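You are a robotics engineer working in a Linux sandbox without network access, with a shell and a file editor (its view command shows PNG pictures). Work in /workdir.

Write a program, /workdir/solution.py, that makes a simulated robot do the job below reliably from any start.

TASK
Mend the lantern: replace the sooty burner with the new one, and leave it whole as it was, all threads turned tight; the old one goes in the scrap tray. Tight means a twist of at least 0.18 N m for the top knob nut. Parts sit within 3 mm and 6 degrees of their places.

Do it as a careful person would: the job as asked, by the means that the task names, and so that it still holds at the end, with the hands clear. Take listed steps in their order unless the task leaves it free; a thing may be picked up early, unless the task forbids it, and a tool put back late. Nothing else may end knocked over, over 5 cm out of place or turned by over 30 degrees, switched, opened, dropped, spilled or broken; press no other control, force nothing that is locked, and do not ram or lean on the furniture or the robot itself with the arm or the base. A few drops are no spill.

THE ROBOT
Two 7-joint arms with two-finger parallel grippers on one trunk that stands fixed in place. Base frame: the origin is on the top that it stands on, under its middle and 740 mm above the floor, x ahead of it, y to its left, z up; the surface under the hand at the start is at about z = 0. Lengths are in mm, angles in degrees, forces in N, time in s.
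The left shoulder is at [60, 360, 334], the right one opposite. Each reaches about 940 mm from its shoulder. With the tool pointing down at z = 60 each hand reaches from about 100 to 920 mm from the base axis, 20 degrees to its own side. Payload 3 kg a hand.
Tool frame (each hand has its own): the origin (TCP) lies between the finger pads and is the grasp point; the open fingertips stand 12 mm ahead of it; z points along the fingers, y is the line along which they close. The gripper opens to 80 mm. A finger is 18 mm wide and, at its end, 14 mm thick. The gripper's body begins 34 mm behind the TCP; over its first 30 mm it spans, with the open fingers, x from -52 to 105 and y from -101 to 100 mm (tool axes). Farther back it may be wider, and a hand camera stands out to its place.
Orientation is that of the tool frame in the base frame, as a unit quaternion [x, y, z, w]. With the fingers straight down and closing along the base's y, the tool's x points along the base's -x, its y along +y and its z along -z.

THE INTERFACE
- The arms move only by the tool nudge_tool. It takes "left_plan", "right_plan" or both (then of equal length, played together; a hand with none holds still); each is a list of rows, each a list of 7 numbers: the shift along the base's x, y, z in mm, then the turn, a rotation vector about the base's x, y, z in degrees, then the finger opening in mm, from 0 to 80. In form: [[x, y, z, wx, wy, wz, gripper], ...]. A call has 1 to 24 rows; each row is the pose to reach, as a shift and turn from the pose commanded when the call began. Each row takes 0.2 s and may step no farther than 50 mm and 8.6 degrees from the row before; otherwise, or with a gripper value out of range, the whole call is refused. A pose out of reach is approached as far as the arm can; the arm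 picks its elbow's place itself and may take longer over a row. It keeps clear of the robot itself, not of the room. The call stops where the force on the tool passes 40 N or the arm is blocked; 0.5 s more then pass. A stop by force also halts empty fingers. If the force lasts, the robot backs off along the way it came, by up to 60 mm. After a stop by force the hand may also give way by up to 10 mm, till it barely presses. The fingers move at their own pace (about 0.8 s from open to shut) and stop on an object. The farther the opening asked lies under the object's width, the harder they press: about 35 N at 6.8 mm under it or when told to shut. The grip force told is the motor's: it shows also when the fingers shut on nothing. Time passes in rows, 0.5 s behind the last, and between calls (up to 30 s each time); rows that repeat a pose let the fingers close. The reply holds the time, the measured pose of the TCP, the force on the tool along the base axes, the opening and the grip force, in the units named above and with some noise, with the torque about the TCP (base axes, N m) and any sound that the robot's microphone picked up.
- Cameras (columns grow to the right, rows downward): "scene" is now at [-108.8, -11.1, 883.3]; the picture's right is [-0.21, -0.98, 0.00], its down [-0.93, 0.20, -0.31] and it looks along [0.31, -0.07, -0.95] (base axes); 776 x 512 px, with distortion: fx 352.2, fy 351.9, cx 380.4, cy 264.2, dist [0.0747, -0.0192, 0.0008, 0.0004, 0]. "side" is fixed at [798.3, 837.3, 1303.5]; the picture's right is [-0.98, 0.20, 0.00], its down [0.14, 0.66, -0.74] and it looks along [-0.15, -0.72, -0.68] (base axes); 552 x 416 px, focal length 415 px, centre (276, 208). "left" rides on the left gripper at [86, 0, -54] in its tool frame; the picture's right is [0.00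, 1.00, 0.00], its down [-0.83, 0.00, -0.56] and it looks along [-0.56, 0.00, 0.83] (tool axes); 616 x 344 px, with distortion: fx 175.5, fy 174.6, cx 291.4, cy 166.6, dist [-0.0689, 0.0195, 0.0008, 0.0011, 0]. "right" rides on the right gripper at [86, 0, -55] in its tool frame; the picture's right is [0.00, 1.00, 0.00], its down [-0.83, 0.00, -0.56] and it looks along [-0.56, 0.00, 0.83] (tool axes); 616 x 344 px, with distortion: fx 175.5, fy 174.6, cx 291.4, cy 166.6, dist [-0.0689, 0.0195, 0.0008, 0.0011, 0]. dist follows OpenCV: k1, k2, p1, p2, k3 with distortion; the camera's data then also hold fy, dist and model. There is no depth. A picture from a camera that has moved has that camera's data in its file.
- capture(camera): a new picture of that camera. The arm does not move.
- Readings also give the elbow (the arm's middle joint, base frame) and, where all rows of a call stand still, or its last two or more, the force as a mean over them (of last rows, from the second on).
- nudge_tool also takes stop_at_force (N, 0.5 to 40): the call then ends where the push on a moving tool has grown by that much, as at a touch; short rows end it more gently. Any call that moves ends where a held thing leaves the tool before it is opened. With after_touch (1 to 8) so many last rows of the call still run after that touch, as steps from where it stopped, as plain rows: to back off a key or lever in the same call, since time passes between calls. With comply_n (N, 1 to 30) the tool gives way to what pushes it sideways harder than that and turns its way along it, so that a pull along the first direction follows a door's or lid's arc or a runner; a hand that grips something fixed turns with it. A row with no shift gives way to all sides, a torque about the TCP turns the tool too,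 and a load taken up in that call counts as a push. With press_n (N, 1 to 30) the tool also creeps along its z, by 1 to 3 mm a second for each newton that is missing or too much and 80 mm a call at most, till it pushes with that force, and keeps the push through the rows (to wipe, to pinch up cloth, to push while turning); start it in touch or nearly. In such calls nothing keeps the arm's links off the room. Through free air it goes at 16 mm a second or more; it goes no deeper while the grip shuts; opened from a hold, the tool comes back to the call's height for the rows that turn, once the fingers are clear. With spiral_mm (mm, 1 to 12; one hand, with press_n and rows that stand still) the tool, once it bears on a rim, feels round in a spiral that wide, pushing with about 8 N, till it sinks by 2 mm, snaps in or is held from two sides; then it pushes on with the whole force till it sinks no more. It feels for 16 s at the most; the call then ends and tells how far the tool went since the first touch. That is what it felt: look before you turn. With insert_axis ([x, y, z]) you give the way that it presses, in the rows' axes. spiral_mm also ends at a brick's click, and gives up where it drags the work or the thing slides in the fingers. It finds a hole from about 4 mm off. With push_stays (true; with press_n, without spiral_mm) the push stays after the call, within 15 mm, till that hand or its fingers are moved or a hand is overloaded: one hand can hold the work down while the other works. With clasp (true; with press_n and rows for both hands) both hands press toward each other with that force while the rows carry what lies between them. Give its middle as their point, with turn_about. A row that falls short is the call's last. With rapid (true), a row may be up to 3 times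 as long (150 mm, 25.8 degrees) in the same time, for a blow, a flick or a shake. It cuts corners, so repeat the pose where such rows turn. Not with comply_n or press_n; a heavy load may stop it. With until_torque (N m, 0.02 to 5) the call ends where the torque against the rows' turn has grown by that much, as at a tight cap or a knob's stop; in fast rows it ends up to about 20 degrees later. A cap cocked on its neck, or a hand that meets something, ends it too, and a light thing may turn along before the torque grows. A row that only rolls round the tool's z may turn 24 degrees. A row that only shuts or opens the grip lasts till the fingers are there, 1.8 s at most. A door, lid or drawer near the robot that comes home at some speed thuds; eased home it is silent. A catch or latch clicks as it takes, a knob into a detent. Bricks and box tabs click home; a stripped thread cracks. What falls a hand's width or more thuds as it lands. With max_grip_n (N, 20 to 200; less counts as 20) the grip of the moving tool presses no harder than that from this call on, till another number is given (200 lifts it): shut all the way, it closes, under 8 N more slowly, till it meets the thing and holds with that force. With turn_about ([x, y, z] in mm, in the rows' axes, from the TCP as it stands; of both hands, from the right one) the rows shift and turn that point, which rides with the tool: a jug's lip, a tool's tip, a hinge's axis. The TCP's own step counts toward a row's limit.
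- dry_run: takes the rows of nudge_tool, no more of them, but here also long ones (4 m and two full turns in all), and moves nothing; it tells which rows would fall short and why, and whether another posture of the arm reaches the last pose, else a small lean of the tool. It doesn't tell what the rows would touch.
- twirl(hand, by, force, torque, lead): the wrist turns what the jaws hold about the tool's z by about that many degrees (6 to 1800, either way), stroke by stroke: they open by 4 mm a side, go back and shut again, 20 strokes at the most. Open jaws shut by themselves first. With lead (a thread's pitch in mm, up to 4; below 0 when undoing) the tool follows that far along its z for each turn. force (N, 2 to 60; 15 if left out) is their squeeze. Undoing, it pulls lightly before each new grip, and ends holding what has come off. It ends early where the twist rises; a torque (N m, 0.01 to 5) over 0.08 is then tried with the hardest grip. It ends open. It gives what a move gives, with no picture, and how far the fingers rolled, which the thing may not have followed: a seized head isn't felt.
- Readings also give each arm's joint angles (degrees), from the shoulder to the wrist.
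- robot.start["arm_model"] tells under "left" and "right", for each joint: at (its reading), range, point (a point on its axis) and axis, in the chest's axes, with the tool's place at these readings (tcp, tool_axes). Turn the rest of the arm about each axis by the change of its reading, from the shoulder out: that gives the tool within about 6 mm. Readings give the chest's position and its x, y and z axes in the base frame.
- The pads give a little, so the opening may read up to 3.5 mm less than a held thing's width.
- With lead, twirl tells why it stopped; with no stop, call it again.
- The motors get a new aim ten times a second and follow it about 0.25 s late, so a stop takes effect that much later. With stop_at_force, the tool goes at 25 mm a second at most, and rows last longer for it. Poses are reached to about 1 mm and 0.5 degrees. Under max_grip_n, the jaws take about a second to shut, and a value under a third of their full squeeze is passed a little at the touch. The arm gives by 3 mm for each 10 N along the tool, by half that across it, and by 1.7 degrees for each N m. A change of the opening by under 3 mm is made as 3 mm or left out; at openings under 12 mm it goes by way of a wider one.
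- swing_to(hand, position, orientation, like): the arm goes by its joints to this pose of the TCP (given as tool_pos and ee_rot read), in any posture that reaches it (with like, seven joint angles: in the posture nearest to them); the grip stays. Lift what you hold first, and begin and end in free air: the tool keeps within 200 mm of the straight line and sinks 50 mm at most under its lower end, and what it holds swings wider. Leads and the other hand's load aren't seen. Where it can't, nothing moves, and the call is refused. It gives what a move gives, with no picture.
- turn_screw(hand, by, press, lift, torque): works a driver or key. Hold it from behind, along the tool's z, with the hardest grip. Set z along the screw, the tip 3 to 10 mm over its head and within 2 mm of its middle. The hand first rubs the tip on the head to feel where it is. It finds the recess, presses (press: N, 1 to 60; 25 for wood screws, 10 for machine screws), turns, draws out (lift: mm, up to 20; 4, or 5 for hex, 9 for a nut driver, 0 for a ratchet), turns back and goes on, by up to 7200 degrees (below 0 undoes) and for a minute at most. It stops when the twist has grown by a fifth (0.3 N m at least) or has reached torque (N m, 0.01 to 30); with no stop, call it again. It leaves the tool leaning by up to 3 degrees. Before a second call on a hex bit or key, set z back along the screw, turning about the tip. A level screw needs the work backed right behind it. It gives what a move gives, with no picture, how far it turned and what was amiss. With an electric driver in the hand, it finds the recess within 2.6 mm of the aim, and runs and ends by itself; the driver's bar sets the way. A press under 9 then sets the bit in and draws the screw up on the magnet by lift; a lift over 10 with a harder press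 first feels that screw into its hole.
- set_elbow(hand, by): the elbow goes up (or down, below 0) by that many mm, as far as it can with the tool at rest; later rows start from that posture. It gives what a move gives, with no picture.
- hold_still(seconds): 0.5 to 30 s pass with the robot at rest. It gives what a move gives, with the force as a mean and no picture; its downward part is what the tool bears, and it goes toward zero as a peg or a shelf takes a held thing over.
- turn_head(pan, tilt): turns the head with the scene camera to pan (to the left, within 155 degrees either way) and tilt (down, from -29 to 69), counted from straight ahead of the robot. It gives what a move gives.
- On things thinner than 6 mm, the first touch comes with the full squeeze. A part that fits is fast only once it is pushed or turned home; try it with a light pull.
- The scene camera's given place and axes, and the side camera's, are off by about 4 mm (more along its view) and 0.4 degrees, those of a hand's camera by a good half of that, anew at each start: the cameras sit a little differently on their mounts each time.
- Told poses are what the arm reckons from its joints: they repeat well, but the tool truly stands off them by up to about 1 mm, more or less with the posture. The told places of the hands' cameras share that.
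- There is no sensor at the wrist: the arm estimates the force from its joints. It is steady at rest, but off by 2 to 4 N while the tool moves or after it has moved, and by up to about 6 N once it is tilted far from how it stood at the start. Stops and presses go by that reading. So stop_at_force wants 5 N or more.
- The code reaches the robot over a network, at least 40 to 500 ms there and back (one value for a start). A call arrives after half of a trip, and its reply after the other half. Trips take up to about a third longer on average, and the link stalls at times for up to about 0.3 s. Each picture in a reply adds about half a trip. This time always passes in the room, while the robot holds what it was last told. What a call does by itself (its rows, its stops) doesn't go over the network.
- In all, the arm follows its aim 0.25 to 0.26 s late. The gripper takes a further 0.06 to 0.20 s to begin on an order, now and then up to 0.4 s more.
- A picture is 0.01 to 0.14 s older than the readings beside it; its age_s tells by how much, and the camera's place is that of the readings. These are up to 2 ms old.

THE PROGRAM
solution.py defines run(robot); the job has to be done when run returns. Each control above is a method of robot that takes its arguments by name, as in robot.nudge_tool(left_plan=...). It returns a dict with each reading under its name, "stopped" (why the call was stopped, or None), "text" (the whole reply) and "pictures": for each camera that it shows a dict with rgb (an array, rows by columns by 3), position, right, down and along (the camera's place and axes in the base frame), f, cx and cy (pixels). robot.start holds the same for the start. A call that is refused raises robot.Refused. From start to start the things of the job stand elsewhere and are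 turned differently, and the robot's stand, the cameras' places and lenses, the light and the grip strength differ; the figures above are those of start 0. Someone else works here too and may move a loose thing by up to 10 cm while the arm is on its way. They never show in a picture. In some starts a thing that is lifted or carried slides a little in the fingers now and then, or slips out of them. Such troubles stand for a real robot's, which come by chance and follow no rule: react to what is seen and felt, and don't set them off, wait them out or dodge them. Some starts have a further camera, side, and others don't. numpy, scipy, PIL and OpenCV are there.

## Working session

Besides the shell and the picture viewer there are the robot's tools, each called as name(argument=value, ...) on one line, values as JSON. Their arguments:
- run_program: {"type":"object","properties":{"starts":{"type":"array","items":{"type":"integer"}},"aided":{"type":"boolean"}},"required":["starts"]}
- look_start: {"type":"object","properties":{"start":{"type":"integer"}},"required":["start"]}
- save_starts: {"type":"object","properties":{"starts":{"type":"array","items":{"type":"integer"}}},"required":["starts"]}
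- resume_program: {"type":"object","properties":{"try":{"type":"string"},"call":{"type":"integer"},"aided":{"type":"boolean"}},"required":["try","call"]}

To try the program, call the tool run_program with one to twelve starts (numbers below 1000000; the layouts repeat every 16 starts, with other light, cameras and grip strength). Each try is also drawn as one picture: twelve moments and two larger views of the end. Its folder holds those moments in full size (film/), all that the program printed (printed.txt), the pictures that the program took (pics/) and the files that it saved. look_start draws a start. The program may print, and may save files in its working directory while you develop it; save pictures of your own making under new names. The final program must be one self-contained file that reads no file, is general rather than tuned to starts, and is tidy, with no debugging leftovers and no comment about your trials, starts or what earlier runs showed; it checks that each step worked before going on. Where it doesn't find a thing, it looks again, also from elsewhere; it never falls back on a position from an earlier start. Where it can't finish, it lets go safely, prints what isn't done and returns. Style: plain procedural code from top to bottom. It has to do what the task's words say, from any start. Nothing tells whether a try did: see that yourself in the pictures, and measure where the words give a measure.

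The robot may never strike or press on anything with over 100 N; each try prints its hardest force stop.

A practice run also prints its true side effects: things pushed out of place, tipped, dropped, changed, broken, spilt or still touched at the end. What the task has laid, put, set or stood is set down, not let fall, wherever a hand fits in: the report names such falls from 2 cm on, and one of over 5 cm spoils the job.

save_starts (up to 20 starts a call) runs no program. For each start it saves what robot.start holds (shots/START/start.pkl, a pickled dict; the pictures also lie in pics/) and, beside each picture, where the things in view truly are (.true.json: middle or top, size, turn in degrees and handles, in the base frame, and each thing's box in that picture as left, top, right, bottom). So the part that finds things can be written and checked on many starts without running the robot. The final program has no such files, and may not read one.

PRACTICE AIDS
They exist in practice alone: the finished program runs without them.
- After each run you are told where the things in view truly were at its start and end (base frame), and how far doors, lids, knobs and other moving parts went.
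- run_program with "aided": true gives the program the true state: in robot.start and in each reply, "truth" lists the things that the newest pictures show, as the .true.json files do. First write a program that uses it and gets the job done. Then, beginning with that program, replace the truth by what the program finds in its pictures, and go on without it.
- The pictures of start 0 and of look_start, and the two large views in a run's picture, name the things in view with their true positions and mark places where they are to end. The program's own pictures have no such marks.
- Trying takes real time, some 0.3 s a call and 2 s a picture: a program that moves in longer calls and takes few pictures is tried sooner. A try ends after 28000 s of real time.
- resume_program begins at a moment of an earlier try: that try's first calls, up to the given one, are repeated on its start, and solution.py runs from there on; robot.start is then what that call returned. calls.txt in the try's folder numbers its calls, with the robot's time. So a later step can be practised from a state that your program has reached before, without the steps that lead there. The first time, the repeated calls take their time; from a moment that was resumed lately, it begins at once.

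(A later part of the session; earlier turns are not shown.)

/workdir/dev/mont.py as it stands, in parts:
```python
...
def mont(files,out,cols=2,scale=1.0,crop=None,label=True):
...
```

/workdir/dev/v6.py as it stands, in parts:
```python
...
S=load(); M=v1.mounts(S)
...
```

```bash
cd /workdir; cat src/p6_see.py src/p7_match.py; cat dev/v6.py dev/v7.py dev/v8.py dev/data.py
```

```text
# ---------------------------------------------------------------- pictures

# Where a finger's dark pad meets its white body, counted from the pad's face: pairs of ends.
PAD_EDGES = np.array([[[8.6, 9, 9.6], [8.6, 9, -2.9]], [[7.6, 9, -4.4], [-8.4, 9, -4.4]]])
# The corners of a finger's tip and of its slanting shank.
FINGER_CORNERS = [[[x, y, z] for x in (-10, 9.5) for y in (0, 15) for z in (-5.5, 13)],
                  [[x, y, z] for x in (-10, 9.5) for y, z in ((8, -4), (16, -3), (29, -21), (29, -39), (7, -39))]]


def project(view, points):
    """The pixels (..., 2) at which points of the base frame appear; far outside for those behind the camera."""
    local = (np.asarray(points, np.float32) - view['place'].astype(np.float32)) @ view['axes'].astype(np.float32)
    depth = np.maximum(local[..., 2], 1e-3)
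    x, y = np.clip(local[..., 0] / depth, -2.6, 2.6), np.clip(local[..., 1] / depth, -2.6, 2.6)
    k1, k2, p1, p2, k3 = view.get('dist', [0] * 5)
    square = x * x + y * y
    near = np.minimum(square, 5)
    scale = 1 + near * (k1 + near * (k2 + near * k3))
    return np.stack([view['cx'] + view['f'] * (x * scale + 2 * p1 * x * y + p2 * (square + 2 * x * x)),
                     view['cy'] + view.get('fy', view['f']) * (y * scale + 2 * p2 * x * y + p1 * (square + 2 * y * y))], -1)


def sample(image, pixels):
    """The image's values at the pixels; zero outside."""
    rows = pixels.reshape(-1, pixels.shape[-2], 2).astype(np.float32)
    values = [cv2.remap(image, rows[i:i + 30000], None, cv2.INTER_LINEAR) for i in range(0, len(rows), 30000)]
    return np.concatenate(values).reshape(pixels.shape[:-1] + image.shape[2:])


def grid(*axes):
    return np.stack(np.meshgrid(*axes, indexing='ij'), -1).reshape(-1, len(axes))


def climb(score, start, steps, rounds=7):
    """Raise the score from the start by trying ever finer steps in all its numbers; score takes a stack."""
    best = np.array(start, float)
    moves = grid(*[[-step, 0, step] if step else [0] for step in steps])
    for k in range(rounds):
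        for _ in range(4):
            move = moves[np.argmax(score(best + moves * 0.6 ** k) - 1e-9 * np.abs(moves).sum(1))]
            best += move * 0.6 ** k
            if not move.any():
                break
    return best


def mount_error(view, gap):
    """How far a hand camera sits from its told place, in the tool's axes, and how clearly the fingers show that."""
    grey = cv2.GaussianBlur(view['colour'].mean(2), (0, 0), 0.6)
    edges = np.linspace(PAD_EDGES[:, 0], PAD_EDGES[:, 1], 10).reshape(-1, 3) + [0, gap / 2, 0]
    outward = np.tile([[0, 0.8, 0], [0, 0.8, -0.4]], (10, 1))
    points = np.vstack([edges + outward, edges - outward])
    points = np.vstack([points, points * [1, -1, 1]])

    def contrast(errors):
        values = sample(grey, project(view, view['tcp'] + (points - errors[:, None]) @ view['tool'].T))
        light, dark = values.reshape(len(errors), 2, 2, -1).transpose(2, 0, 1, 3)
        return ((light - dark) / (light + dark).mean(2, keepdims=True).clip(0.05)).mean((1, 2))

    errors = grid(*[np.arange(-9, 9.1, 1)] * 3)
    error = climb(contrast, errors[contrast(errors).argmax()], [0.8] * 3)
    return error, contrast(error[None])[0]


def edge_maps(colour):
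    """The direction in which the colour changes, as cosine and sine of twice its angle, weighted in three ways."""
    smooth = cv2.GaussianBlur(np.sqrt(colour + 0.05), (0, 0), 0.6)
    gx, gy = cv2.Scharr(smooth, -1, 1, 0) / 32, cv2.Scharr(smooth, -1, 0, 1) / 32
    doubled = np.dstack([(gx * gx - gy * gy).sum(2), (2 * gx * gy).sum(2)])
    strength = (gx * gx + gy * gy).sum(2, keepdims=True) + 0.02 ** 2
    return {'plain': doubled / strength, 'broad': cv2.GaussianBlur(doubled / strength, (0, 0), 1.2),
            'sharp': doubled / strength ** 0.75}


def tones(rgb):
    """Each pixel's blueness, redness and brightness as logarithms, counted from those of the table's wood."""
    red, green, blue = np.log(cv2.GaussianBlur(rgb.astype(np.float32), (0, 0), 0.8) + 2).transpose(2, 0, 1)
    tone = np.dstack([blue - green, red - green, green])
    wood = (np.abs(tone[..., 0] + 0.42) < 0.22) & (np.abs(tone[..., 1] - 0.33) < 0.17)
    return tone - (np.median(tone[wood], 0) if wood.mean() > 0.02 else np.float32([-0.36, 0.33, np.median(green)]))


def blank_out(view, points):
    """Mark the part of the picture that a body with these corners hides."""
    cv2.fillConvexPoly(view['free'], cv2.convexHull(project(view, points).round().astype(np.int32)), 0)


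def blank_gripper(view, gap):
    view['free'][int(view['cy'] + 0.77 * view['f']):] = 0
    for side in (1, -1):
        for corners in FINGER_CORNERS:
            blank_out(view, view['tcp'] + ((np.array(corners) + [0, gap / 2, 0]) * [1, side, 1]) @ view['tool'].T)


def blank_balls(view, centres, radii):
    around = ring(1, 0, 12) @ view['axes'].T
    for centre, radius in zip(centres, radii):
        if (centre - view['place']) @ view['axes'][:, 2] > radius + 20:
            blank_out(view, centre + radius * around)
# ---------------------------------------------------------------- how the things look

# Round things as profiles from the foot up and inward: radius, height, and how clearly that corner shows as a rim.
PROFILES = {
    'nut': [(8.5, 0, 0.5), (8.5, 8, 0), (14, 9, 1), (14, 20, 0.5), (13, 21, 1)],
    'shade': [(62, 1.5, 1), (19.5, 15, 1), (19.5, 30, 1), (3.5, 30, 1)],
    'chimney': [(25, 1, 0.5), (24.5, 23, 1), (3.2, 23, 1)],
    'shield': [(33, 2.5, 1), (11.2, 6, 0), (11.2, 17, 0.5), (3.5, 17, 1)],
    'globe': [(27, 0, 0.7), (29, 0, 0.3), (29, 70, 1), (26.5, 70, 0.5)],
    'mantle': [(10, 0, 0.5), (14, 6, 0.5), (14, 30, 1), (10, 36, 0.5), (3.5, 36, 1)],
    'burner': [(16.7, 0, 0.5), (16.7, 14, 1), (11, 14, 0), (11, 23.5, 0.5), (3.5, 24, 1)],
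    'lantern': [(48, 0, 0), (55, 26, 1), (48, 50, 0), (33, 68, 0), (35, 81, 1), (30, 81, 1), (30, 75, 0),
                (3, 75, 0), (3, ROD_TOP, 0.5)]}
PROFILES['sooty burner'] = PROFILES['burner']
# Colours as ranges of blueness, redness and brightness, counted from the wood's.
BRASS, BLUE = ((-3, -0.3), (-0.4, 0.45), (-1.5, 2)), ((0.42, 2), (-2, -0.38), (-1.5, 1))
CREAM, WHITE = ((0.1, 0.4), (-0.4, -0.12), (0, 1.2)), ((0.2, 0.5), (-0.45, -0.17), (0.15, 1.5))
METAL, SOOT = ((0.12, 0.55), (-0.55, 0.05), (-1.3, 2)), ((0.1, 0.55), (-0.55, -0.1), (-2.5, -0.35))
WOOD, GREY = ((-0.2, 0.25), (-0.2, 0.2), (-0.9, 0.6)), ((0.2, 0.7), (-0.7, -0.17), (-1.5, 0.15))
YELLOW = ((-0.1, 0.25), (-0.35, -0.1), (0.1, 1.2))
# Rings on their upper faces: radius, height, colour.
FACES = {
    'nut': [(4, 21, BRASS), (10, 21, BRASS)],
    'shade': [(38, 9, CREAM), (54, 4, CREAM), (15, 30, BLUE)],
    'chimney': [(10, 23, METAL), (20, 23, METAL)],
    'shield': [(18, 5, METAL), (28, 4, METAL)],
    'globe': [(15, 0, WOOD)],
    'mantle': [(7.5, 36, WHITE)],
    'burner': [(7.5, 24, BRASS), (13, 14, BRASS)],
    'sooty burner': [(7.5, 24, SOOT), (13, 14, SOOT)],
    'lantern': [(49, 48, BLUE)]}
# Flat things by the corners of a face, and its colour.
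PANELS = {
    'tray': ([(-69, -54, 30), (69, -54, 30), (69, 54, 30), (-69, 54, 30)], GREY),
    'stand': ([(-50, -50, 9), (50, -50, 9), (50, 50, 9), (-50, 50, 9)], YELLOW),
    'leaflet': ([(-210, -97, 2), (210, -97, 2), (210, 55, 265), (-210, 55, 265)], WHITE)}


def ring(radius, z, count):
    angles = np.arange(count) * 2 * np.pi / count
    return np.column_stack([radius * np.cos(angles), radius * np.sin(angles), np.full(count, z)])


def in_sight(points, camera, discs):
    """Whether the camera sees the points past discs (radius, height) around the z axis."""
    share = (discs[:, 1] - points[:, 2:]) / (camera[2] - points[:, 2:] + 1e-6)
    hits = points[:, None, :2] + share[..., None] * (camera - points)[:, None, :2]
    return ~((share > 0.002) & (np.linalg.norm(hits, axis=2) < discs[:, 0] - 0.3)).any(1)


def round_model(pieces, camera):
    """What a camera sees of round things (name, height) on one axis.

    Gives points on the edges with their directions and weights, and points on the faces with their colours.
    """
    edges, faces, discs = [], [], [(0, 0)]
    for name, foot in pieces:
        profile = np.array(PROFILES[name], float) + [0, foot, 0]
        for radius, z, weight in profile:
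            points = ring(radius, z, 12 + 2 * int(radius / 2.5))
            edges.append(np.column_stack([points, np.cross(points, [0, 0, 1 / radius]), [weight] * len(points)]))
        for low, high in zip(profile, profile[1:]):
            discs += [] if name == 'globe' else [(low + share * (high - low))[:2] for share in (0, 0.12, 0.5, 1)]
            grazing = low[0] / (np.hypot(*camera[:2]) + 1e-6)
            if high[1] - low[1] > 8 and abs(high[0] - low[0]) < 1 and grazing < 0.8:
                for angle in np.arctan2(camera[1], camera[0]) + np.arccos(grazing) * np.array([1, -1]):
                    edges += [[low[0] * np.cos(angle), low[0] * np.sin(angle), z, 0, 0, 1, min(1, 0.3 / grazing)]
                              for z in np.arange(low[1] + 2, high[1], 4 if low[0] > 5 else 10)]
        if name != 'globe' or len(pieces) == 1:
            faces += [[*point, *np.ravel(colour)] for radius, z, colour in FACES[name] for point in ring(radius, z + foot, 10)]
    edges, faces, discs = np.vstack(edges), np.array(faces), np.array(discs)
    return (edges[in_sight(edges[:, :3], camera, discs) & (edges[:, 6] > 0)],
            faces[in_sight(faces[:, :3] + [0, 0, 1], camera, discs)])


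def panel_model(name):
    corners, colour = np.array(PANELS[name][0], float), PANELS[name][1]
    edges = [[*(a + share * (b - a)), *((b - a) / np.linalg.norm(b - a)), 1]
             for a, b in zip(corners, np.roll(corners, 1, 0)) for share in np.linspace(0.1, 0.9, 14)]
    shares = grid(*[np.linspace(0.12, 0.88, 5)] * 2)
    points = corners[0] + shares @ (corners[[1, 3]] - corners[0])
    return np.array(edges), np.column_stack([points, np.tile(np.ravel(colour), (len(points), 1))])


def model(view, pieces, pose):
    """The model of a thing at a pose (x, y, z, turn, lean), in the base's axes from its foot."""
    axes = Rotation.from_euler('ZY', pose[3:], degrees=True).as_matrix()
    name = pieces[0][0]
    edges, faces = panel_model(name) if name in PANELS else round_model(pieces, (view['place'] - pose[:3]) @ axes)
    return (np.column_stack([edges[:, :3] @ axes.T, edges[:, 3:6] @ axes.T, edges[:, 6]]),
            np.column_stack([faces[:, :3] @ axes.T, faces[:, 3:]]))


def match(view, shape, places, kind):
    """How well a model fits a picture at each of the places: its edges, and the share of its faces in the right colour."""
    edges, faces = shape
    pixels = project(view, places[:, None] + edges[:, :3])
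    dx, dy = (project(view, places.mean(0) + edges[:, :3] + edges[:, 3:6]) - project(view, places.mean(0) + edges[:, :3])).T
    across = np.column_stack([dy * dy - dx * dx, -2 * dx * dy]) / (dx * dx + dy * dy + 1e-9)[:, None]
    weights = edges[:, 6] * (sample(view['free'], project(view, places.mean(0) + edges[None, :, :3]) if kind == 'sharp' else pixels) > 0.99)
    fit = ((sample(view[kind], pixels) * across).sum(2) * weights).sum(1) / np.sqrt(weights.sum(1) * edges[:, 6].sum() + 1)
    if kind == 'sharp' or len(faces) == 0:
        return fit
    pixels = project(view, places[:, None] + faces[:, :3])
    tone, free = sample(view['tones'], pixels), sample(view['free'], pixels) > 0.99
    right = ((tone > faces[:, 3::2]) & (tone < faces[:, 4::2])).all(2)
    return fit * (0.35 + 0.65 * ((right & free).sum(1) + 0.5) / (free.sum(1) + 1))


def settle(views, pieces, pose, steps):
    """Refine a pose by steps in its place, turn and lean; gives the pose and how well it fits."""
    pose = np.array(pose, float)
    for scale in (1, 0.6, 0.35, 0.2) if any(steps[3:]) else (1,):
        options = []
        for turn in grid(*[[0, -step, step] if step else [0] for step in steps[3:]]) * scale:
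            turned = pose + [0, 0, 0, *turn]
            shapes = [(view, model(view, pieces, turned)) for view in views]

            def fit(places):
                return sum(match(view, shape, places, 'sharp') for view, shape in shapes)

            turned[:3] = climb(fit, pose[:3], np.array(steps[:3]) * scale, 3 if any(steps[3:]) else 6)
            options.append((fit(turned[None, :3])[0], turned))
        pose = max(options, key=lambda option: option[0])[1]
    return pose, np.mean([match(view, model(view, pieces, pose), pose[None, :3], 'plain')[0] for view in views])


def spot(views, pieces, centre, reach, stances=((0, 0, 0),), free=(0, 0, 0), allowed=None):
    """The pose within reach of the centre at which a thing fits the pictures best, and how well it fits.

    stances are the heights, turns and leans to try, free the steps by which these may then change.
    """
    view, found = views[0], []
    distance = np.linalg.norm(view['place'] - [*centre[:2], stances[0][0] + PROFILE_TOP(pieces)])
    step = float(np.clip(2 * distance / view['f'], 1.2, 6))
    cell = min(2 * reach, 20 * step)
    count = int(np.ceil(reach / cell - 0.5))
    shifts = grid(*[np.arange(-cell / 2, cell / 2 + step / 2, step)] * 2, [0])
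    for middle in centre[:2] + cell * grid(*[np.arange(-count, count + 1)] * 2):
        places = shifts + [*middle, 0]
        places = places[np.linalg.norm(places[:, :2] - centre[:2], axis=1) <= reach]
        places = places[allowed(places)] if allowed and len(places) else places
        for stance in stances if len(places) else ():
            scores = sum(match(view, model(view, pieces, np.array([*middle, *stance])), places + [0, 0, stance[0]], 'broad')
                         for view in views)
            found.append((scores.max(), [*places[scores.argmax(), :2], *stance]))
    found.sort(key=lambda option: -option[0])
    options = [settle(views, pieces, pose, [step / 2, step / 2, *free]) for _, pose in found[:3]]
    return max(options, key=lambda option: option[1], default=(None, 0))


def PROFILE_TOP(pieces):
    name, foot = pieces[-1]
    return foot + (PARTS[name]['height'] if name in PARTS else 0)
from data import *
import v1,time
for f in ('p0_head','p1_arm','p6_see','p7_match'): exec(open('/workdir/src/%s.py'%f).read())
S=load(); M=v1.mounts(S)
ERR=pickle.load(open('/tmp/ERR.pkl','rb')) if os.path.exists('/tmp/ERR.pkl') else {}
for s in S:
    k=(s['run'],s['camera'],s['call'])
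    if s['camera']!='scene' and k not in ERR: ERR[k]=mount_error(v1.raw_view(s,M),tool_of(s)[2])
pickle.dump(ERR,open('/tmp/ERR.pkl','wb'))
MERR={}
for s in S:
    if s['camera']!='scene' and s['held'] is None: MERR.setdefault((s['run'],s['camera']),[]).append(ERR[s['run'],s['camera'],s['call']][0])
MERR={k:np.median(v,0) for k,v in MERR.items()}
def true_foot(s,n,tilt=2):
    t=s['T'].get(TRUE[n])
    if t is None or t.get('tilt',0)>tilt: return None
    if n=='lantern': a=np.radians(t['yaw']); return np.array([t['centre'][0]-np.cos(a),t['centre'][1]-np.sin(a),0])
    if n=='tray': return np.array([*t.get('top',t.get('centre'))[:2],0])
    return np.array([*t['centre'][:2],t['foot_top_z'][0] if t['tilt']<3 else t['centre'][2]-PARTS[n]['height']/2])
def view_of(s):
    v=v1.raw_view(s,M); v['free']=np.ones(v['colour'].shape[:2],np.float32)
    if s['camera']!='scene':
        v['place']=v['place']+v['tool']@MERR[s['run'],s['camera']]; blank_gripper(v,tool_of(s)[2])
    else:
        for h in SIDE: c,r,l=arm_balls(h,np.array([s['reply'][h+'_joint angles']],float)); blank_balls(v,c[0],r)
    v.update(edge_maps(v['colour'])); v['tones']=tones(s['picture']['rgb']); return v
def blank_held(v,s):
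    if s['held'] and s['held']!='globe':
        p=true_foot(s,s['held'],90); blank_out(v,p+np.vstack([ring(r+1.5,z,16) for r,z,_ in PROFILES[s['held']]]))
def stack_pieces(stack): return [('lantern',0)]+[(n,PARTS[n]['seat']) for n in stack]
def draw(s,v,pieces,pose,im=None,col=(0,255,0),k=3):
    if im is None: im=cv2.resize(s['picture']['rgb'][:,:,::-1],None,fx=k,fy=k,interpolation=cv2.INTER_CUBIC)
    e,f=model(v,pieces,np.array(pose,float))
    for p in project(v,pose[:3]+e[:,:3]): cv2.circle(im,tuple(((p+.5)*k).astype(int).tolist()),1,col,-1)
    for p in project(v,pose[:3]+f[:,:3]): cv2.circle(im,tuple(((p+.5)*k).astype(int).tolist()),1,(255,0,255),-1)
    return im
def crop(im,v,p,w,k=3,label=''):
    c=((project(v,np.array(p,float)[None])[0]+.5)*k).astype(int); im=cv2.copyMakeBorder(im,w,w,w,w,0); c=np.clip(c,0,[im.shape[1]-2*w,im.shape[0]-2*w]); im=im[c[1]:c[1]+2*w,c[0]:c[0]+2*w].copy()
    cv2.putText(im,label,(3,12),0,.42,(0,255,255),1); return im
def report(R):
    for k,r in R.items():
        r=np.array(r); e=np.linalg.norm(r[:,:2],axis=1)
        print('%-22s n%3d err50/90/max %s  dz %s score min/10/50 %s'%(k,len(r),np.percentile(e,[50,90,100]).round(1),np.percentile(r[:,2],[0,50,100]).round(1),np.percentile(r[:,3],[0,10,50]).round(2)),'false 50/90/max %s'%np.percentile(r[:,4],[50,90,100]).round(2) if r.shape[1]>4 else '')
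from v6 import *
R={}; bad=[]; rng=np.random.default_rng(0); t=time.time()
for s in S:
    if not s['label'].startswith('look'): continue
    n=s['label'][5:]
    if n=='tray': continue
    on=n=='lantern' or n in s['stack']; pieces=stack_pieces(s['stack']) if on else [(n,0)]
    p=true_foot(s,'lantern' if on else n,35)
    if p is None: continue
    v=view_of(s); blank_held(v,s)
    pose,q=spot([v],pieces,p+np.r_[rng.uniform(-5,5,2),0],14,[(p[2],0,0)])
    key=('L+'+(s['stack'] or ['-'])[-1]+(' h' if s['held'] else '')) if on else n
    e=pose[:3]-p; R.setdefault(key,[]).append([*e,q]); bad.append((np.linalg.norm(e)+(q<.2)*2,crop(draw(s,v,pieces,pose),v,p+[0,0,120 if on else 15],140,3,'%s %d %s %.1f %.2f'%(s['run'],s['call'],key[:9],np.linalg.norm(e),q))))
report(dict(sorted(R.items()))); print(time.time()-t)
bad.sort(key=lambda b:-b[0]); mont([b[1] for b in bad[:18]],'/workdir/pics/a.png',6)
from v6 import *
R={}; bad=[]; t=time.time(); X={}
for s in S:
    if not s['label'].startswith('held'): continue
    n=s['label'][5:]; p=true_foot(s,n,8)
    if p is None: continue
    v=view_of(s); hd=np.arctan2(v['tool'][0,1],-v['tool'][1,1]); h=np.array([np.cos(hd),np.sin(hd),0]); nom=v['tcp']+h*PARTS[n]['back']-[0,0,PARTS[n]['grip']]
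    pose,q=spot([v],[(n,0)],nom,7,[(nom[2]+dz,0,0) for dz in (2,0,-2,-4,-6,-8,-10)],(1,0,0))
    e=pose[:3]-p; R.setdefault(n,[]).append([*e,q]); X.setdefault(n,[]).append([e@h,e@[-h[1],h[0],0],e[2],(p-nom)@h,(p-nom)@[-h[1],h[0],0],(p-nom)[2],s['T'][TRUE[n]]['tilt']])
    bad.append((np.linalg.norm(e)+(q<.2)*2,crop(draw(s,v,[(n,0)],pose),v,p+[0,0,15],140,3,'%s %d %s %.1f %.2f'%(s['run'],s['call'],n[:9],np.linalg.norm(e),q))))
report(dict(sorted(R.items()))); print(time.time()-t)
for n,x in X.items(): x=np.array(x); print(n,'err mean',x[:,:3].mean(0),'sd',x[:,:3].std(0),'| true-nominal',np.median(x[:,3:],0),x[:,3:].min(0),x[:,3:].max(0))
bad.sort(key=lambda b:-b[0]); mont([b[1] for b in bad[:18]],'/workdir/pics/a.png',6)
import sys,glob,os; sys.path.insert(0,'/workdir/dev')
from shots import *; from mont import mont
from scipy.spatial.transform import Rotation
np.set_printoptions(precision=2,suppress=True,linewidth=200)
RUNS=sorted(os.path.basename(os.path.dirname(f)) for f in glob.glob('/workdir/runs/0*/shots.pkl') if not os.path.basename(os.path.dirname(f)).startswith(('023','025','020','021')))
def load(runs=None): return [s for r in (runs or RUNS) for s in shots(r)]
TRUE = {'nut': 'top knob nut', 'shade': 'lantern shade', 'chimney': 'slotted chimney', 'shield': 'heat shield', 'globe': 'lantern globe',
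        'mantle': 'gauze mantle', 'sooty burner': 'sooty burner', 'burner': 'burner', 'lantern': 'hire lantern tank', 'tray': 'scrap tray',
        'leaflet': 'lantern leaflet', 'stand': 'spare part stand'}
def tool_of(s):
    r=s['reply']; h=s['camera']; return np.array(r[h+'_tool_pos'],float),Rotation.from_quat(r[h+'_ee_rot']).as_matrix(),r[h+'_finger_gap']
```

```bash
cd /workdir; ls -la runs/02[2467]*/shots.pkl; cat dev/v1.py dev/shots.py dev/mont.py dev/ed.py; ls shots/0 shots/0/pics; cat dev/mock.py; nproc; free -g
```

```text
-rw-r--r-- 1 agent agent  3817947 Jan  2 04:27 runs/022_start1/shots.pkl
-rw-r--r-- 1 agent agent 15750795 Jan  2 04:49 runs/022_start2/shots.pkl
-rw-r--r-- 1 agent agent 10022951 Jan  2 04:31 runs/022_start7/shots.pkl
-rw-r--r-- 1 agent agent 15418845 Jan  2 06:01 runs/024_start0/shots.pkl
-rw-r--r-- 1 agent agent  1652233 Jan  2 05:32 runs/024_start10/shots.pkl
-rw-r--r-- 1 agent agent 15937931 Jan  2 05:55 runs/024_start12/shots.pkl
-rw-r--r-- 1 agent agent 18221214 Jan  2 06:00 runs/024_start14/shots.pkl
-rw-r--r-- 1 agent agent 17366585 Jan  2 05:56 runs/024_start3/shots.pkl
-rw-r--r-- 1 agent agent  3530897 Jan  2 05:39 runs/024_start4/shots.pkl
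-rw-r--r-- 1 agent agent 14935570 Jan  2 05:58 runs/024_start5/shots.pkl
-rw-r--r-- 1 agent agent 15663461 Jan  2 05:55 runs/024_start6/shots.pkl
-rw-r--r-- 1 agent agent 13935851 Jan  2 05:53 runs/024_start8/shots.pkl
-rw-r--r-- 1 agent agent 18377299 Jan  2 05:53 runs/024_start9/shots.pkl
-rw-r--r-- 1 agent agent 17686872 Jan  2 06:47 runs/026_start11/shots.pkl
-rw-r--r-- 1 agent agent 17443750 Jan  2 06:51 runs/026_start13/shots.pkl
-rw-r--r-- 1 agent agent 18696692 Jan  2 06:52 runs/026_start14/shots.pkl
-rw-r--r-- 1 agent agent  1658496 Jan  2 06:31 runs/026_start15/shots.pkl
-rw-r--r-- 1 agent agent 16397390 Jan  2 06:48 runs/026_start17/shots.pkl
-rw-r--r-- 1 agent agent  1660975 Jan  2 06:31 runs/026_start18/shots.pkl
-rw-r--r-- 1 agent agent 14282869 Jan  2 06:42 runs/026_start23/shots.pkl
-rw-r--r-- 1 agent agent 16627354 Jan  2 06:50 runs/026_start4/shots.pkl
-rw-r--r-- 1 agent agent   970980 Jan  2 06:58 runs/027_start11/shots.pkl
-rw-r--r-- 1 agent agent   801070 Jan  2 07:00 runs/027_start13/shots.pkl
-rw-r--r-- 1 agent agent   834151 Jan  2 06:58 runs/027_start17/shots.pkl
from data import *
exec(open('/workdir/src/p0_head.py').read()); exec(open('/workdir/src/p6_see.py').read())
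import time
def mounts(S):
    M={}
    for s in S:
        if s['camera']!='scene':
            p,A,g=tool_of(s); P=s['picture']; C=np.column_stack([P['right'],P['down'],P['along']]); M.setdefault((s['run'],s['camera']),[]).append(np.r_[(P['position']-p)@A,Rotation.from_matrix(A.T@C).as_rotvec()])
    return {k:np.median(v,0) for k,v in M.items()}
def raw_view(s,M):
    P=s['picture']; v=dict(P,place=P['position'],axes=np.column_stack([P['right'],P['down'],P['along']])); v['colour']=P['rgb'].astype(np.float32)/P['rgb'].mean()
    if s['camera']!='scene':
        m=M[s['run'],s['camera']]; v['tool']=v['axes']@Rotation.from_rotvec(m[3:]).as_matrix().T; v['tcp']=v['place']-v['tool']@m[:3]
    return v
if __name__=='__main__':
    S=load(); M=mounts(S); E={}; t=time.time()
    for s in S:
        if s['camera']!='scene':
            e,q=mount_error(raw_view(s,M),tool_of(s)[2]); E.setdefault((s['run'],s['camera']),[]).append([*e,q,tool_of(s)[2],s['held'] is not None])
    print((time.time()-t)/len(S))
    for k,v in E.items():
        v=np.array(v); f=v[v[:,5]==0]; print(k,len(f),M[k][:3],'err',np.median(f[:,:3],0),'sd',f[:,:3].std(0),'q',f[:,3].min().round(2),np.median(f[:,3]).round(2))
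    pickle.dump(E,open('/tmp/E.pkl','wb'))
    D=np.vstack([np.c_[np.array(v)[:,:3]-np.median(np.array(v)[:,:3],0),np.array(v)[:,4:]] for v in E.values() if len(v)>10])
    for lo in range(40,81,8):
        m=(D[:,3]>=lo)&(D[:,3]<lo+8)&(D[:,4]==0); print(lo,m.sum(),np.median(D[m,:3],0),D[m,:3].std(0))
    print(np.mean([np.median(np.array(v)[:,:3],0) for v in E.values()],0))
import pickle,cv2,numpy as np,glob
def shots(run):
    S=pickle.load(open(f'/workdir/runs/{run}/shots.pkl','rb'))
    for s in S:
        p=s['picture']; p['rgb']=cv2.imdecode(p['rgb'],1)
        for k in ('position','right','down','along'): p[k]=np.array(p[k],float)
        s['T']={t['name']:t for t in s['truth'] or []}; s['run']=run
    return S
def lab(s,crop=None,scale=1):
    im=s['picture']['rgb'][:,:,::-1].copy()
    if crop: im=im[crop[1]:crop[3],crop[0]:crop[2]]
    im=cv2.resize(im,None,fx=scale,fy=scale,interpolation=cv2.INTER_CUBIC); cv2.putText(im,'%d %s'%(s['call'],s['label']),(3,13),0,.45,(0,255,0),1); return im
import sys,cv2,numpy as np
def mont(files,out,cols=2,scale=1.0,crop=None,label=True):
    ims=[]
    for f in files:
        im=cv2.imread(f) if isinstance(f,str) else f
        if crop: im=im[crop[1]:crop[3],crop[0]:crop[2]]
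        im=cv2.resize(im,None,fx=scale,fy=scale,interpolation=cv2.INTER_CUBIC if scale>=1 else cv2.INTER_AREA)
        if label and isinstance(f,str): cv2.putText(im,f.split('/')[-1][:-4],(4,14),0,0.5,(0,255,0),1)
        ims.append(im)
    H=max(i.shape[0] for i in ims);W=max(i.shape[1] for i in ims)
    rows=(len(ims)+cols-1)//cols
    M=np.zeros((rows*H,cols*W,3),np.uint8)
    for k,i in enumerate(ims): M[k//cols*H:k//cols*H+i.shape[0],k%cols*W:k%cols*W+i.shape[1]]=i
    cv2.imwrite(out,M)
if __name__=='__main__':
    out,cols,scale,crop=sys.argv[1:5]
    mont(sys.argv[5:],out,int(cols),float(scale),None if crop=='-' else [int(x) for x in crop.split(',')])
def sub(f,a,b,n=1):
    f='/workdir/'+f; s=open(f).read(); assert s.count(a)>=1,(f,a); open(f,'w').write(s.replace(a,b,n))
def cut(f,a,b,new):
    """replace from the start of a up to the start of b (None: the end)"""
    f='/workdir/'+f; s=open(f).read(); i=s.index(a); j=s.index(b,i+1) if b else len(s); open(f,'w').write(s[:i]+new+s[j:])
shots/0:
pics
start.pkl

shots/0/pics:
000_left.json
000_left.png
000_left.true.json
000_right.json
000_right.png
000_right.true.json
000_scene.json
000_scene.png
000_scene.true.json
000_side.json
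000_side.png
000_side.true.json
import sys,io,contextlib,time
exec(open('/workdir/dev/sol_mock.py').read())
from layouts import layout
exec(open('/workdir/dev/why.py').read())
def SAVE(*a): pass
class Mock:
    class Refused(Exception): pass
    def __init__(s,i,seed=0):
        st,T=layout(i); s.T=T; s.q={h:np.array(st[h+'_joint angles'],float) for h in SIDE}; s.t=0; s.gap=dict.fromkeys(SIDE,80.); s.held=None
        s.rng=r=np.random.default_rng(seed+100*i); j=lambda a:r.uniform(-a,a,2) if seed else 0
        s.L=np.array(T['hire lantern tank']['centre'][:2])+j(20); s.P={n:np.array([*s.L,p['seat']],float) for n,p in PARTS.items()}
        b=T['burner']['centre']; s.P['burner']=np.array([*(b[:2]+np.zeros(2)+j(0)),b[2]-12.]); s.thread=2190.; s.tz=0
        f=T['lantern leaflet']; f['centre']=[*(np.array(f['centre'][:2])+j(15)),133]
        s.aim={h:s.fk(h) for h in SIDE}; s.worst=(99,''); s.swings=0; s.start=s.reply()
    def fk(s,h):
        A,O=link_frames(h,s.q[h][None]); return O[0,8],A[0,8]
    def truth(s):
        out=[{'name':'hire lantern tank','centre':[*s.L,99],'yaw':0,'tilt':0,'foot_top_z':[0,198]}]+[s.T[n] for n in ('scrap tray','lantern leaflet','spare part stand') if n in s.T]
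        for n,p in s.P.items(): out.append({'name':TRUE[n],'centre':[p[0],p[1],p[2]+PARTS[n]['height']/2],'yaw':0,'tilt':0,'foot_top_z':[p[2],p[2]+PARTS[n]['height']]})
        return out
    def reply(s,stopped=None):
        r={'time_s':s.t,'stopped':stopped,'text':'','truth':s.truth(),'pictures':{}}
        for h in SIDE:
            p,A=s.fk(h); r.update({h+'_tool_pos':p,h+'_ee_rot':Rotation.from_matrix(A).as_quat(),h+'_joint angles':s.q[h].copy(),h+'_finger_gap':s.gap[h],h+'_wrist_force':[0,0,0],h+'_torque':[0,0,s.tz]})
        return r
    def capture(s,camera): s.t+=.5; return s.reply()
    def hold_still(s,seconds): s.t+=seconds; return s.reply()
    def dry_run(s,**k): s.t+=.3; return {'text':'ok'}
    def check(s,h):
        w=dict(LOG['world'],joints=s.q)
        if w['blocks']:
            v=slack(w,h,s.q[h][None],s.gap[h])[0]
            if v<s.worst[0] and s.t>25: s.worst=(round(v),why(w,h,s.q[h],s.gap[h]).split()[0],LOG['calls'])
    def swing_to(s,hand,position,orientation,like):
        s.swings+=1
        for q in np.linspace(s.q[hand],like,15)[1:]: s.q[hand]=q; s.check(hand)
        s.aim[hand]=s.fk(hand); s.t+=3.5
        if s.held: s.P[s.held]=s.fk(hand)[0]+s.off
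        return s.reply()
    def support(s,n,xy):
        d=np.linalg.norm(xy-s.L)
        if d<10: return (196 if n=='nut' else PARTS[n]['seat']) if d<1.5 else 198
        t=s.T['scrap tray']; return 4 if np.linalg.norm(xy-t.get('top',t.get('centre'))[:2])<30 else 0
    def nudge_tool(s,left_plan=None,right_plan=None,**k):
        h='left' if left_plan else 'right'; rows=np.array(left_plan or right_plan); assert 1<=len(rows)<=24
        if 'spiral_mm' in k:
            d=s.L-s.P[s.held][:2]; p=s.aim[h][0]+[*d,0]; p[2]=PARTS[s.held]['seat']-s.off[2]; A=s.aim[h][1]
            pose=np.r_[p,np.degrees(np.arctan2([A[0,1],A[2,0]],[-A[1,1],-A[2,2]]))]
            s.q[h]=track(h,s.q[h][None],pose[None],12)[0][0]; s.aim[h]=(p,A); s.P[s.held]=p+s.off; s.t+=5; return s.reply('sank')
        p0,A0=s.aim[h]; last=np.zeros(7); s.t+=.8
        for row in rows:
            d=row-last; last=row; assert np.linalg.norm(d[:3])<=50,d
            assert np.linalg.norm(d[3:6])<=8.6 or (np.linalg.norm(d[3:5])<.5 and abs(d[5])<=24 and np.linalg.norm(d[:3])<.5),d
            s.t+=max(.2,np.linalg.norm(d[:3])/25 if 'stop_at_force' in k else 0)
            p=p0+row[:3]; A=Rotation.from_rotvec(row[3:6],degrees=True).as_matrix()@A0; stop=None
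            on=s.held=='nut' and s.thread>0 and np.linalg.norm(s.P['nut'][:2]-s.L)<2
            if s.held and not on and ('stop_at_force' in k or s.held=='nut') and d[2]<0:
                z=s.support(s.held,(p+s.off)[:2])-s.off[2]
                if p[2]<z-(1 if 'stop_at_force' in k else 0): p[2]=z; stop='force' if 'stop_at_force' in k else None
            pose=np.r_[p,np.degrees(np.arctan2([A[0,1],A[2,0]],[-A[1,1],-A[2,2]]))]
            if s.held=='nut' and np.linalg.norm(s.P['nut'][:2]-s.L)<2 and s.P['nut'][2]<196.6:
                s.thread=max(0,s.thread-d[5]); s.tz=float(np.clip((s.thread-2155)*.01,0,.6)) if d[5]<0 else 0
                if s.tz>k.get('until_torque',9): stop='torque'
            s.q[h]=track(h,s.q[h][None],pose[None],6)[0][0]; s.aim[h]=(p,A); s.check(h)
            if s.held: s.P[s.held]=p+s.off if not on else np.array([*s.L,196-s.thread/365])
            if s.held and row[6]>s.gap[h]:
                if not on: s.P[s.held][2]=s.support(s.held,s.P[s.held][:2])
                s.held=None; s.tz=0
            if not s.held:
                s.gap[h]=row[6]
                for n,c in s.P.items():
                    if np.linalg.norm(c[:2]-p[:2])<8 and abs(p[2]-c[2]-PARTS[n]['grip'])<(14 if n=='burner' else 3) and row[6]<PARTS[n]['width']: s.held=n; s.gap[h]=PARTS[n]['width']; s.off=c-p
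            if stop: return s.reply(stop)
        return s.reply()
if __name__=='__main__':
    seed=int(sys.argv[1])
    for i in map(int,sys.argv[2:]):
        m=Mock(i,seed); buf=io.StringIO(); t0=time.time()
        with contextlib.redirect_stdout(buf): run(m)
        txt=buf.getvalue(); open(f'/tmp/mock{i}.txt','w').write(txt)
        bad=[l for l in txt.split('\n') if 'Not done' in l or 'Error' in l]; lastop=[l for l in txt.split('\n') if l.startswith('>')][-1]
        print(i,'t',round(m.t),'calls',LOG['calls'],'swings',m.swings,'rests',txt.count('> rest'),'worst',m.worst,'setbacks',txt.count('SETBACK'),'twist',round(m.thread),'cpu',round(time.time()-t0),bad,lastop if bad else '',flush=True)
2
               total        used        free      shared  buff/cache   available
Mem:               3           0           3           0           0           3
Swap:              0           0           0
```

```bash
cd /workdir/dev; time OMP_NUM_THREADS=1 python3 -c "
from v6 import *
import collections
print(len(S)); print(collections.Counter((s['label'],s['camera']) for s in S))
print(S[0].keys(), S[0]['picture'].keys(), S[0]['reply'].keys())
"
```

```text
892
Counter({('look lantern', 'left'): 63, ('look burner', 'right'): 42, ('look nut', 'left'): 42, ('look burner', 'left'): 40, ('look lantern', 'right'): 39, ('look chimney', 'left'): 30, ('look shield', 'left'): 30, ('look shade', 'right'): 29, ('look mantle', 'left'): 28, ('look globe', 'left'): 27, ('held nut', 'left'): 26, ('survey', 'scene'): 24, ('look shade', 'left'): 23, ('survey rest', 'scene'): 21, ('find burner', 'right'): 21, ('look globe', 'right'): 20, ('look chimney', 'right'): 19, ('look shield', 'right'): 19, ('look mantle', 'right'): 19, ('held chimney', 'left'): 18, ('held shield', 'left'): 18, ('held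 globe', 'left'): 18, ('held mantle', 'left'): 18, ('held shade', 'right'): 17, ('held shade', 'left'): 17, ('held globe', 'right'): 13, ('held mantle', 'right'): 13, ('look nut', 'right'): 12, ('held chimney', 'right'): 12, ('held shield', 'right'): 12, ('look sooty burner', 'left'): 11, ('look tray', 'left'): 9, ('held burner', 'right'): 8, ('after burner', 'right'): 8, ('after shield', 'left'): 8, ('after chimney', 'left'): 8, ('held burner', 'left'): 7, ('look sooty burner', 'right'): 7, ('look tray', 'right'): 7, ('in tray', 'right'): 7, ('after mantle', 'right'): 7, ('after shade', 'left'): 7, ('in tray', 'left'): 7, ('after globe', 'left'): 7, ('held nut', 'right'): 6, ('after globe', 'right'): 6, ('after shade', 'right'): 6, ('after mantle', 'left'): 6, ('after shield', 'right'): 5, ('after chimney', 'right'): 5, ('after burner', 'left'): 5, ('end', 'scene'): 5, ('after nut', 'left'): 3, ('moved chimney', 'scene'): 2, ('after nut', 'right'): 2, ('moved burner', 'scene'): 1, ('moved shield', 'scene'): 1, ('held sooty burner', 'left'): 1})
dict_keys(['label', 'camera', 'picture', 'truth', 'call', 'reply', 'held', 'stack', 'where', 'T', 'run']) dict_keys(['position', 'right', 'down', 'along', 'f', 'cx', 'cy', 'fy', 'dist', 'model', 'age_s', 'rgb']) dict_keys(['stopped', 'text', 'time_s', 'left_tool_pos', 'left_ee_rot', 'left_wrist_force', 'left_torque', 'left_finger_gap', 'left_finger_force', 'left_joint angles', 'left_elbow', 'right_tool_pos', 'right_ee_rot', 'right_wrist_force', 'right_torque', 'right_finger_gap', 'right_finger_force', 'right_joint angles', 'right_elbow', 'chest position', 'chest axes', 'head pan, tilt', 'arm_model'])
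real	0m6.163s
user	0m3.739s
sys	0m1.022s
```

```bash
cd /workdir/dev; OMP_NUM_THREADS=1 python3 -c "
from v6 import *
ims=[lab(s) for s in S if s['label']=='survey rest'][:6]
mont(ims,'/workdir/pics/a.png',2,1.0)
"
```

```text
(no output)
```

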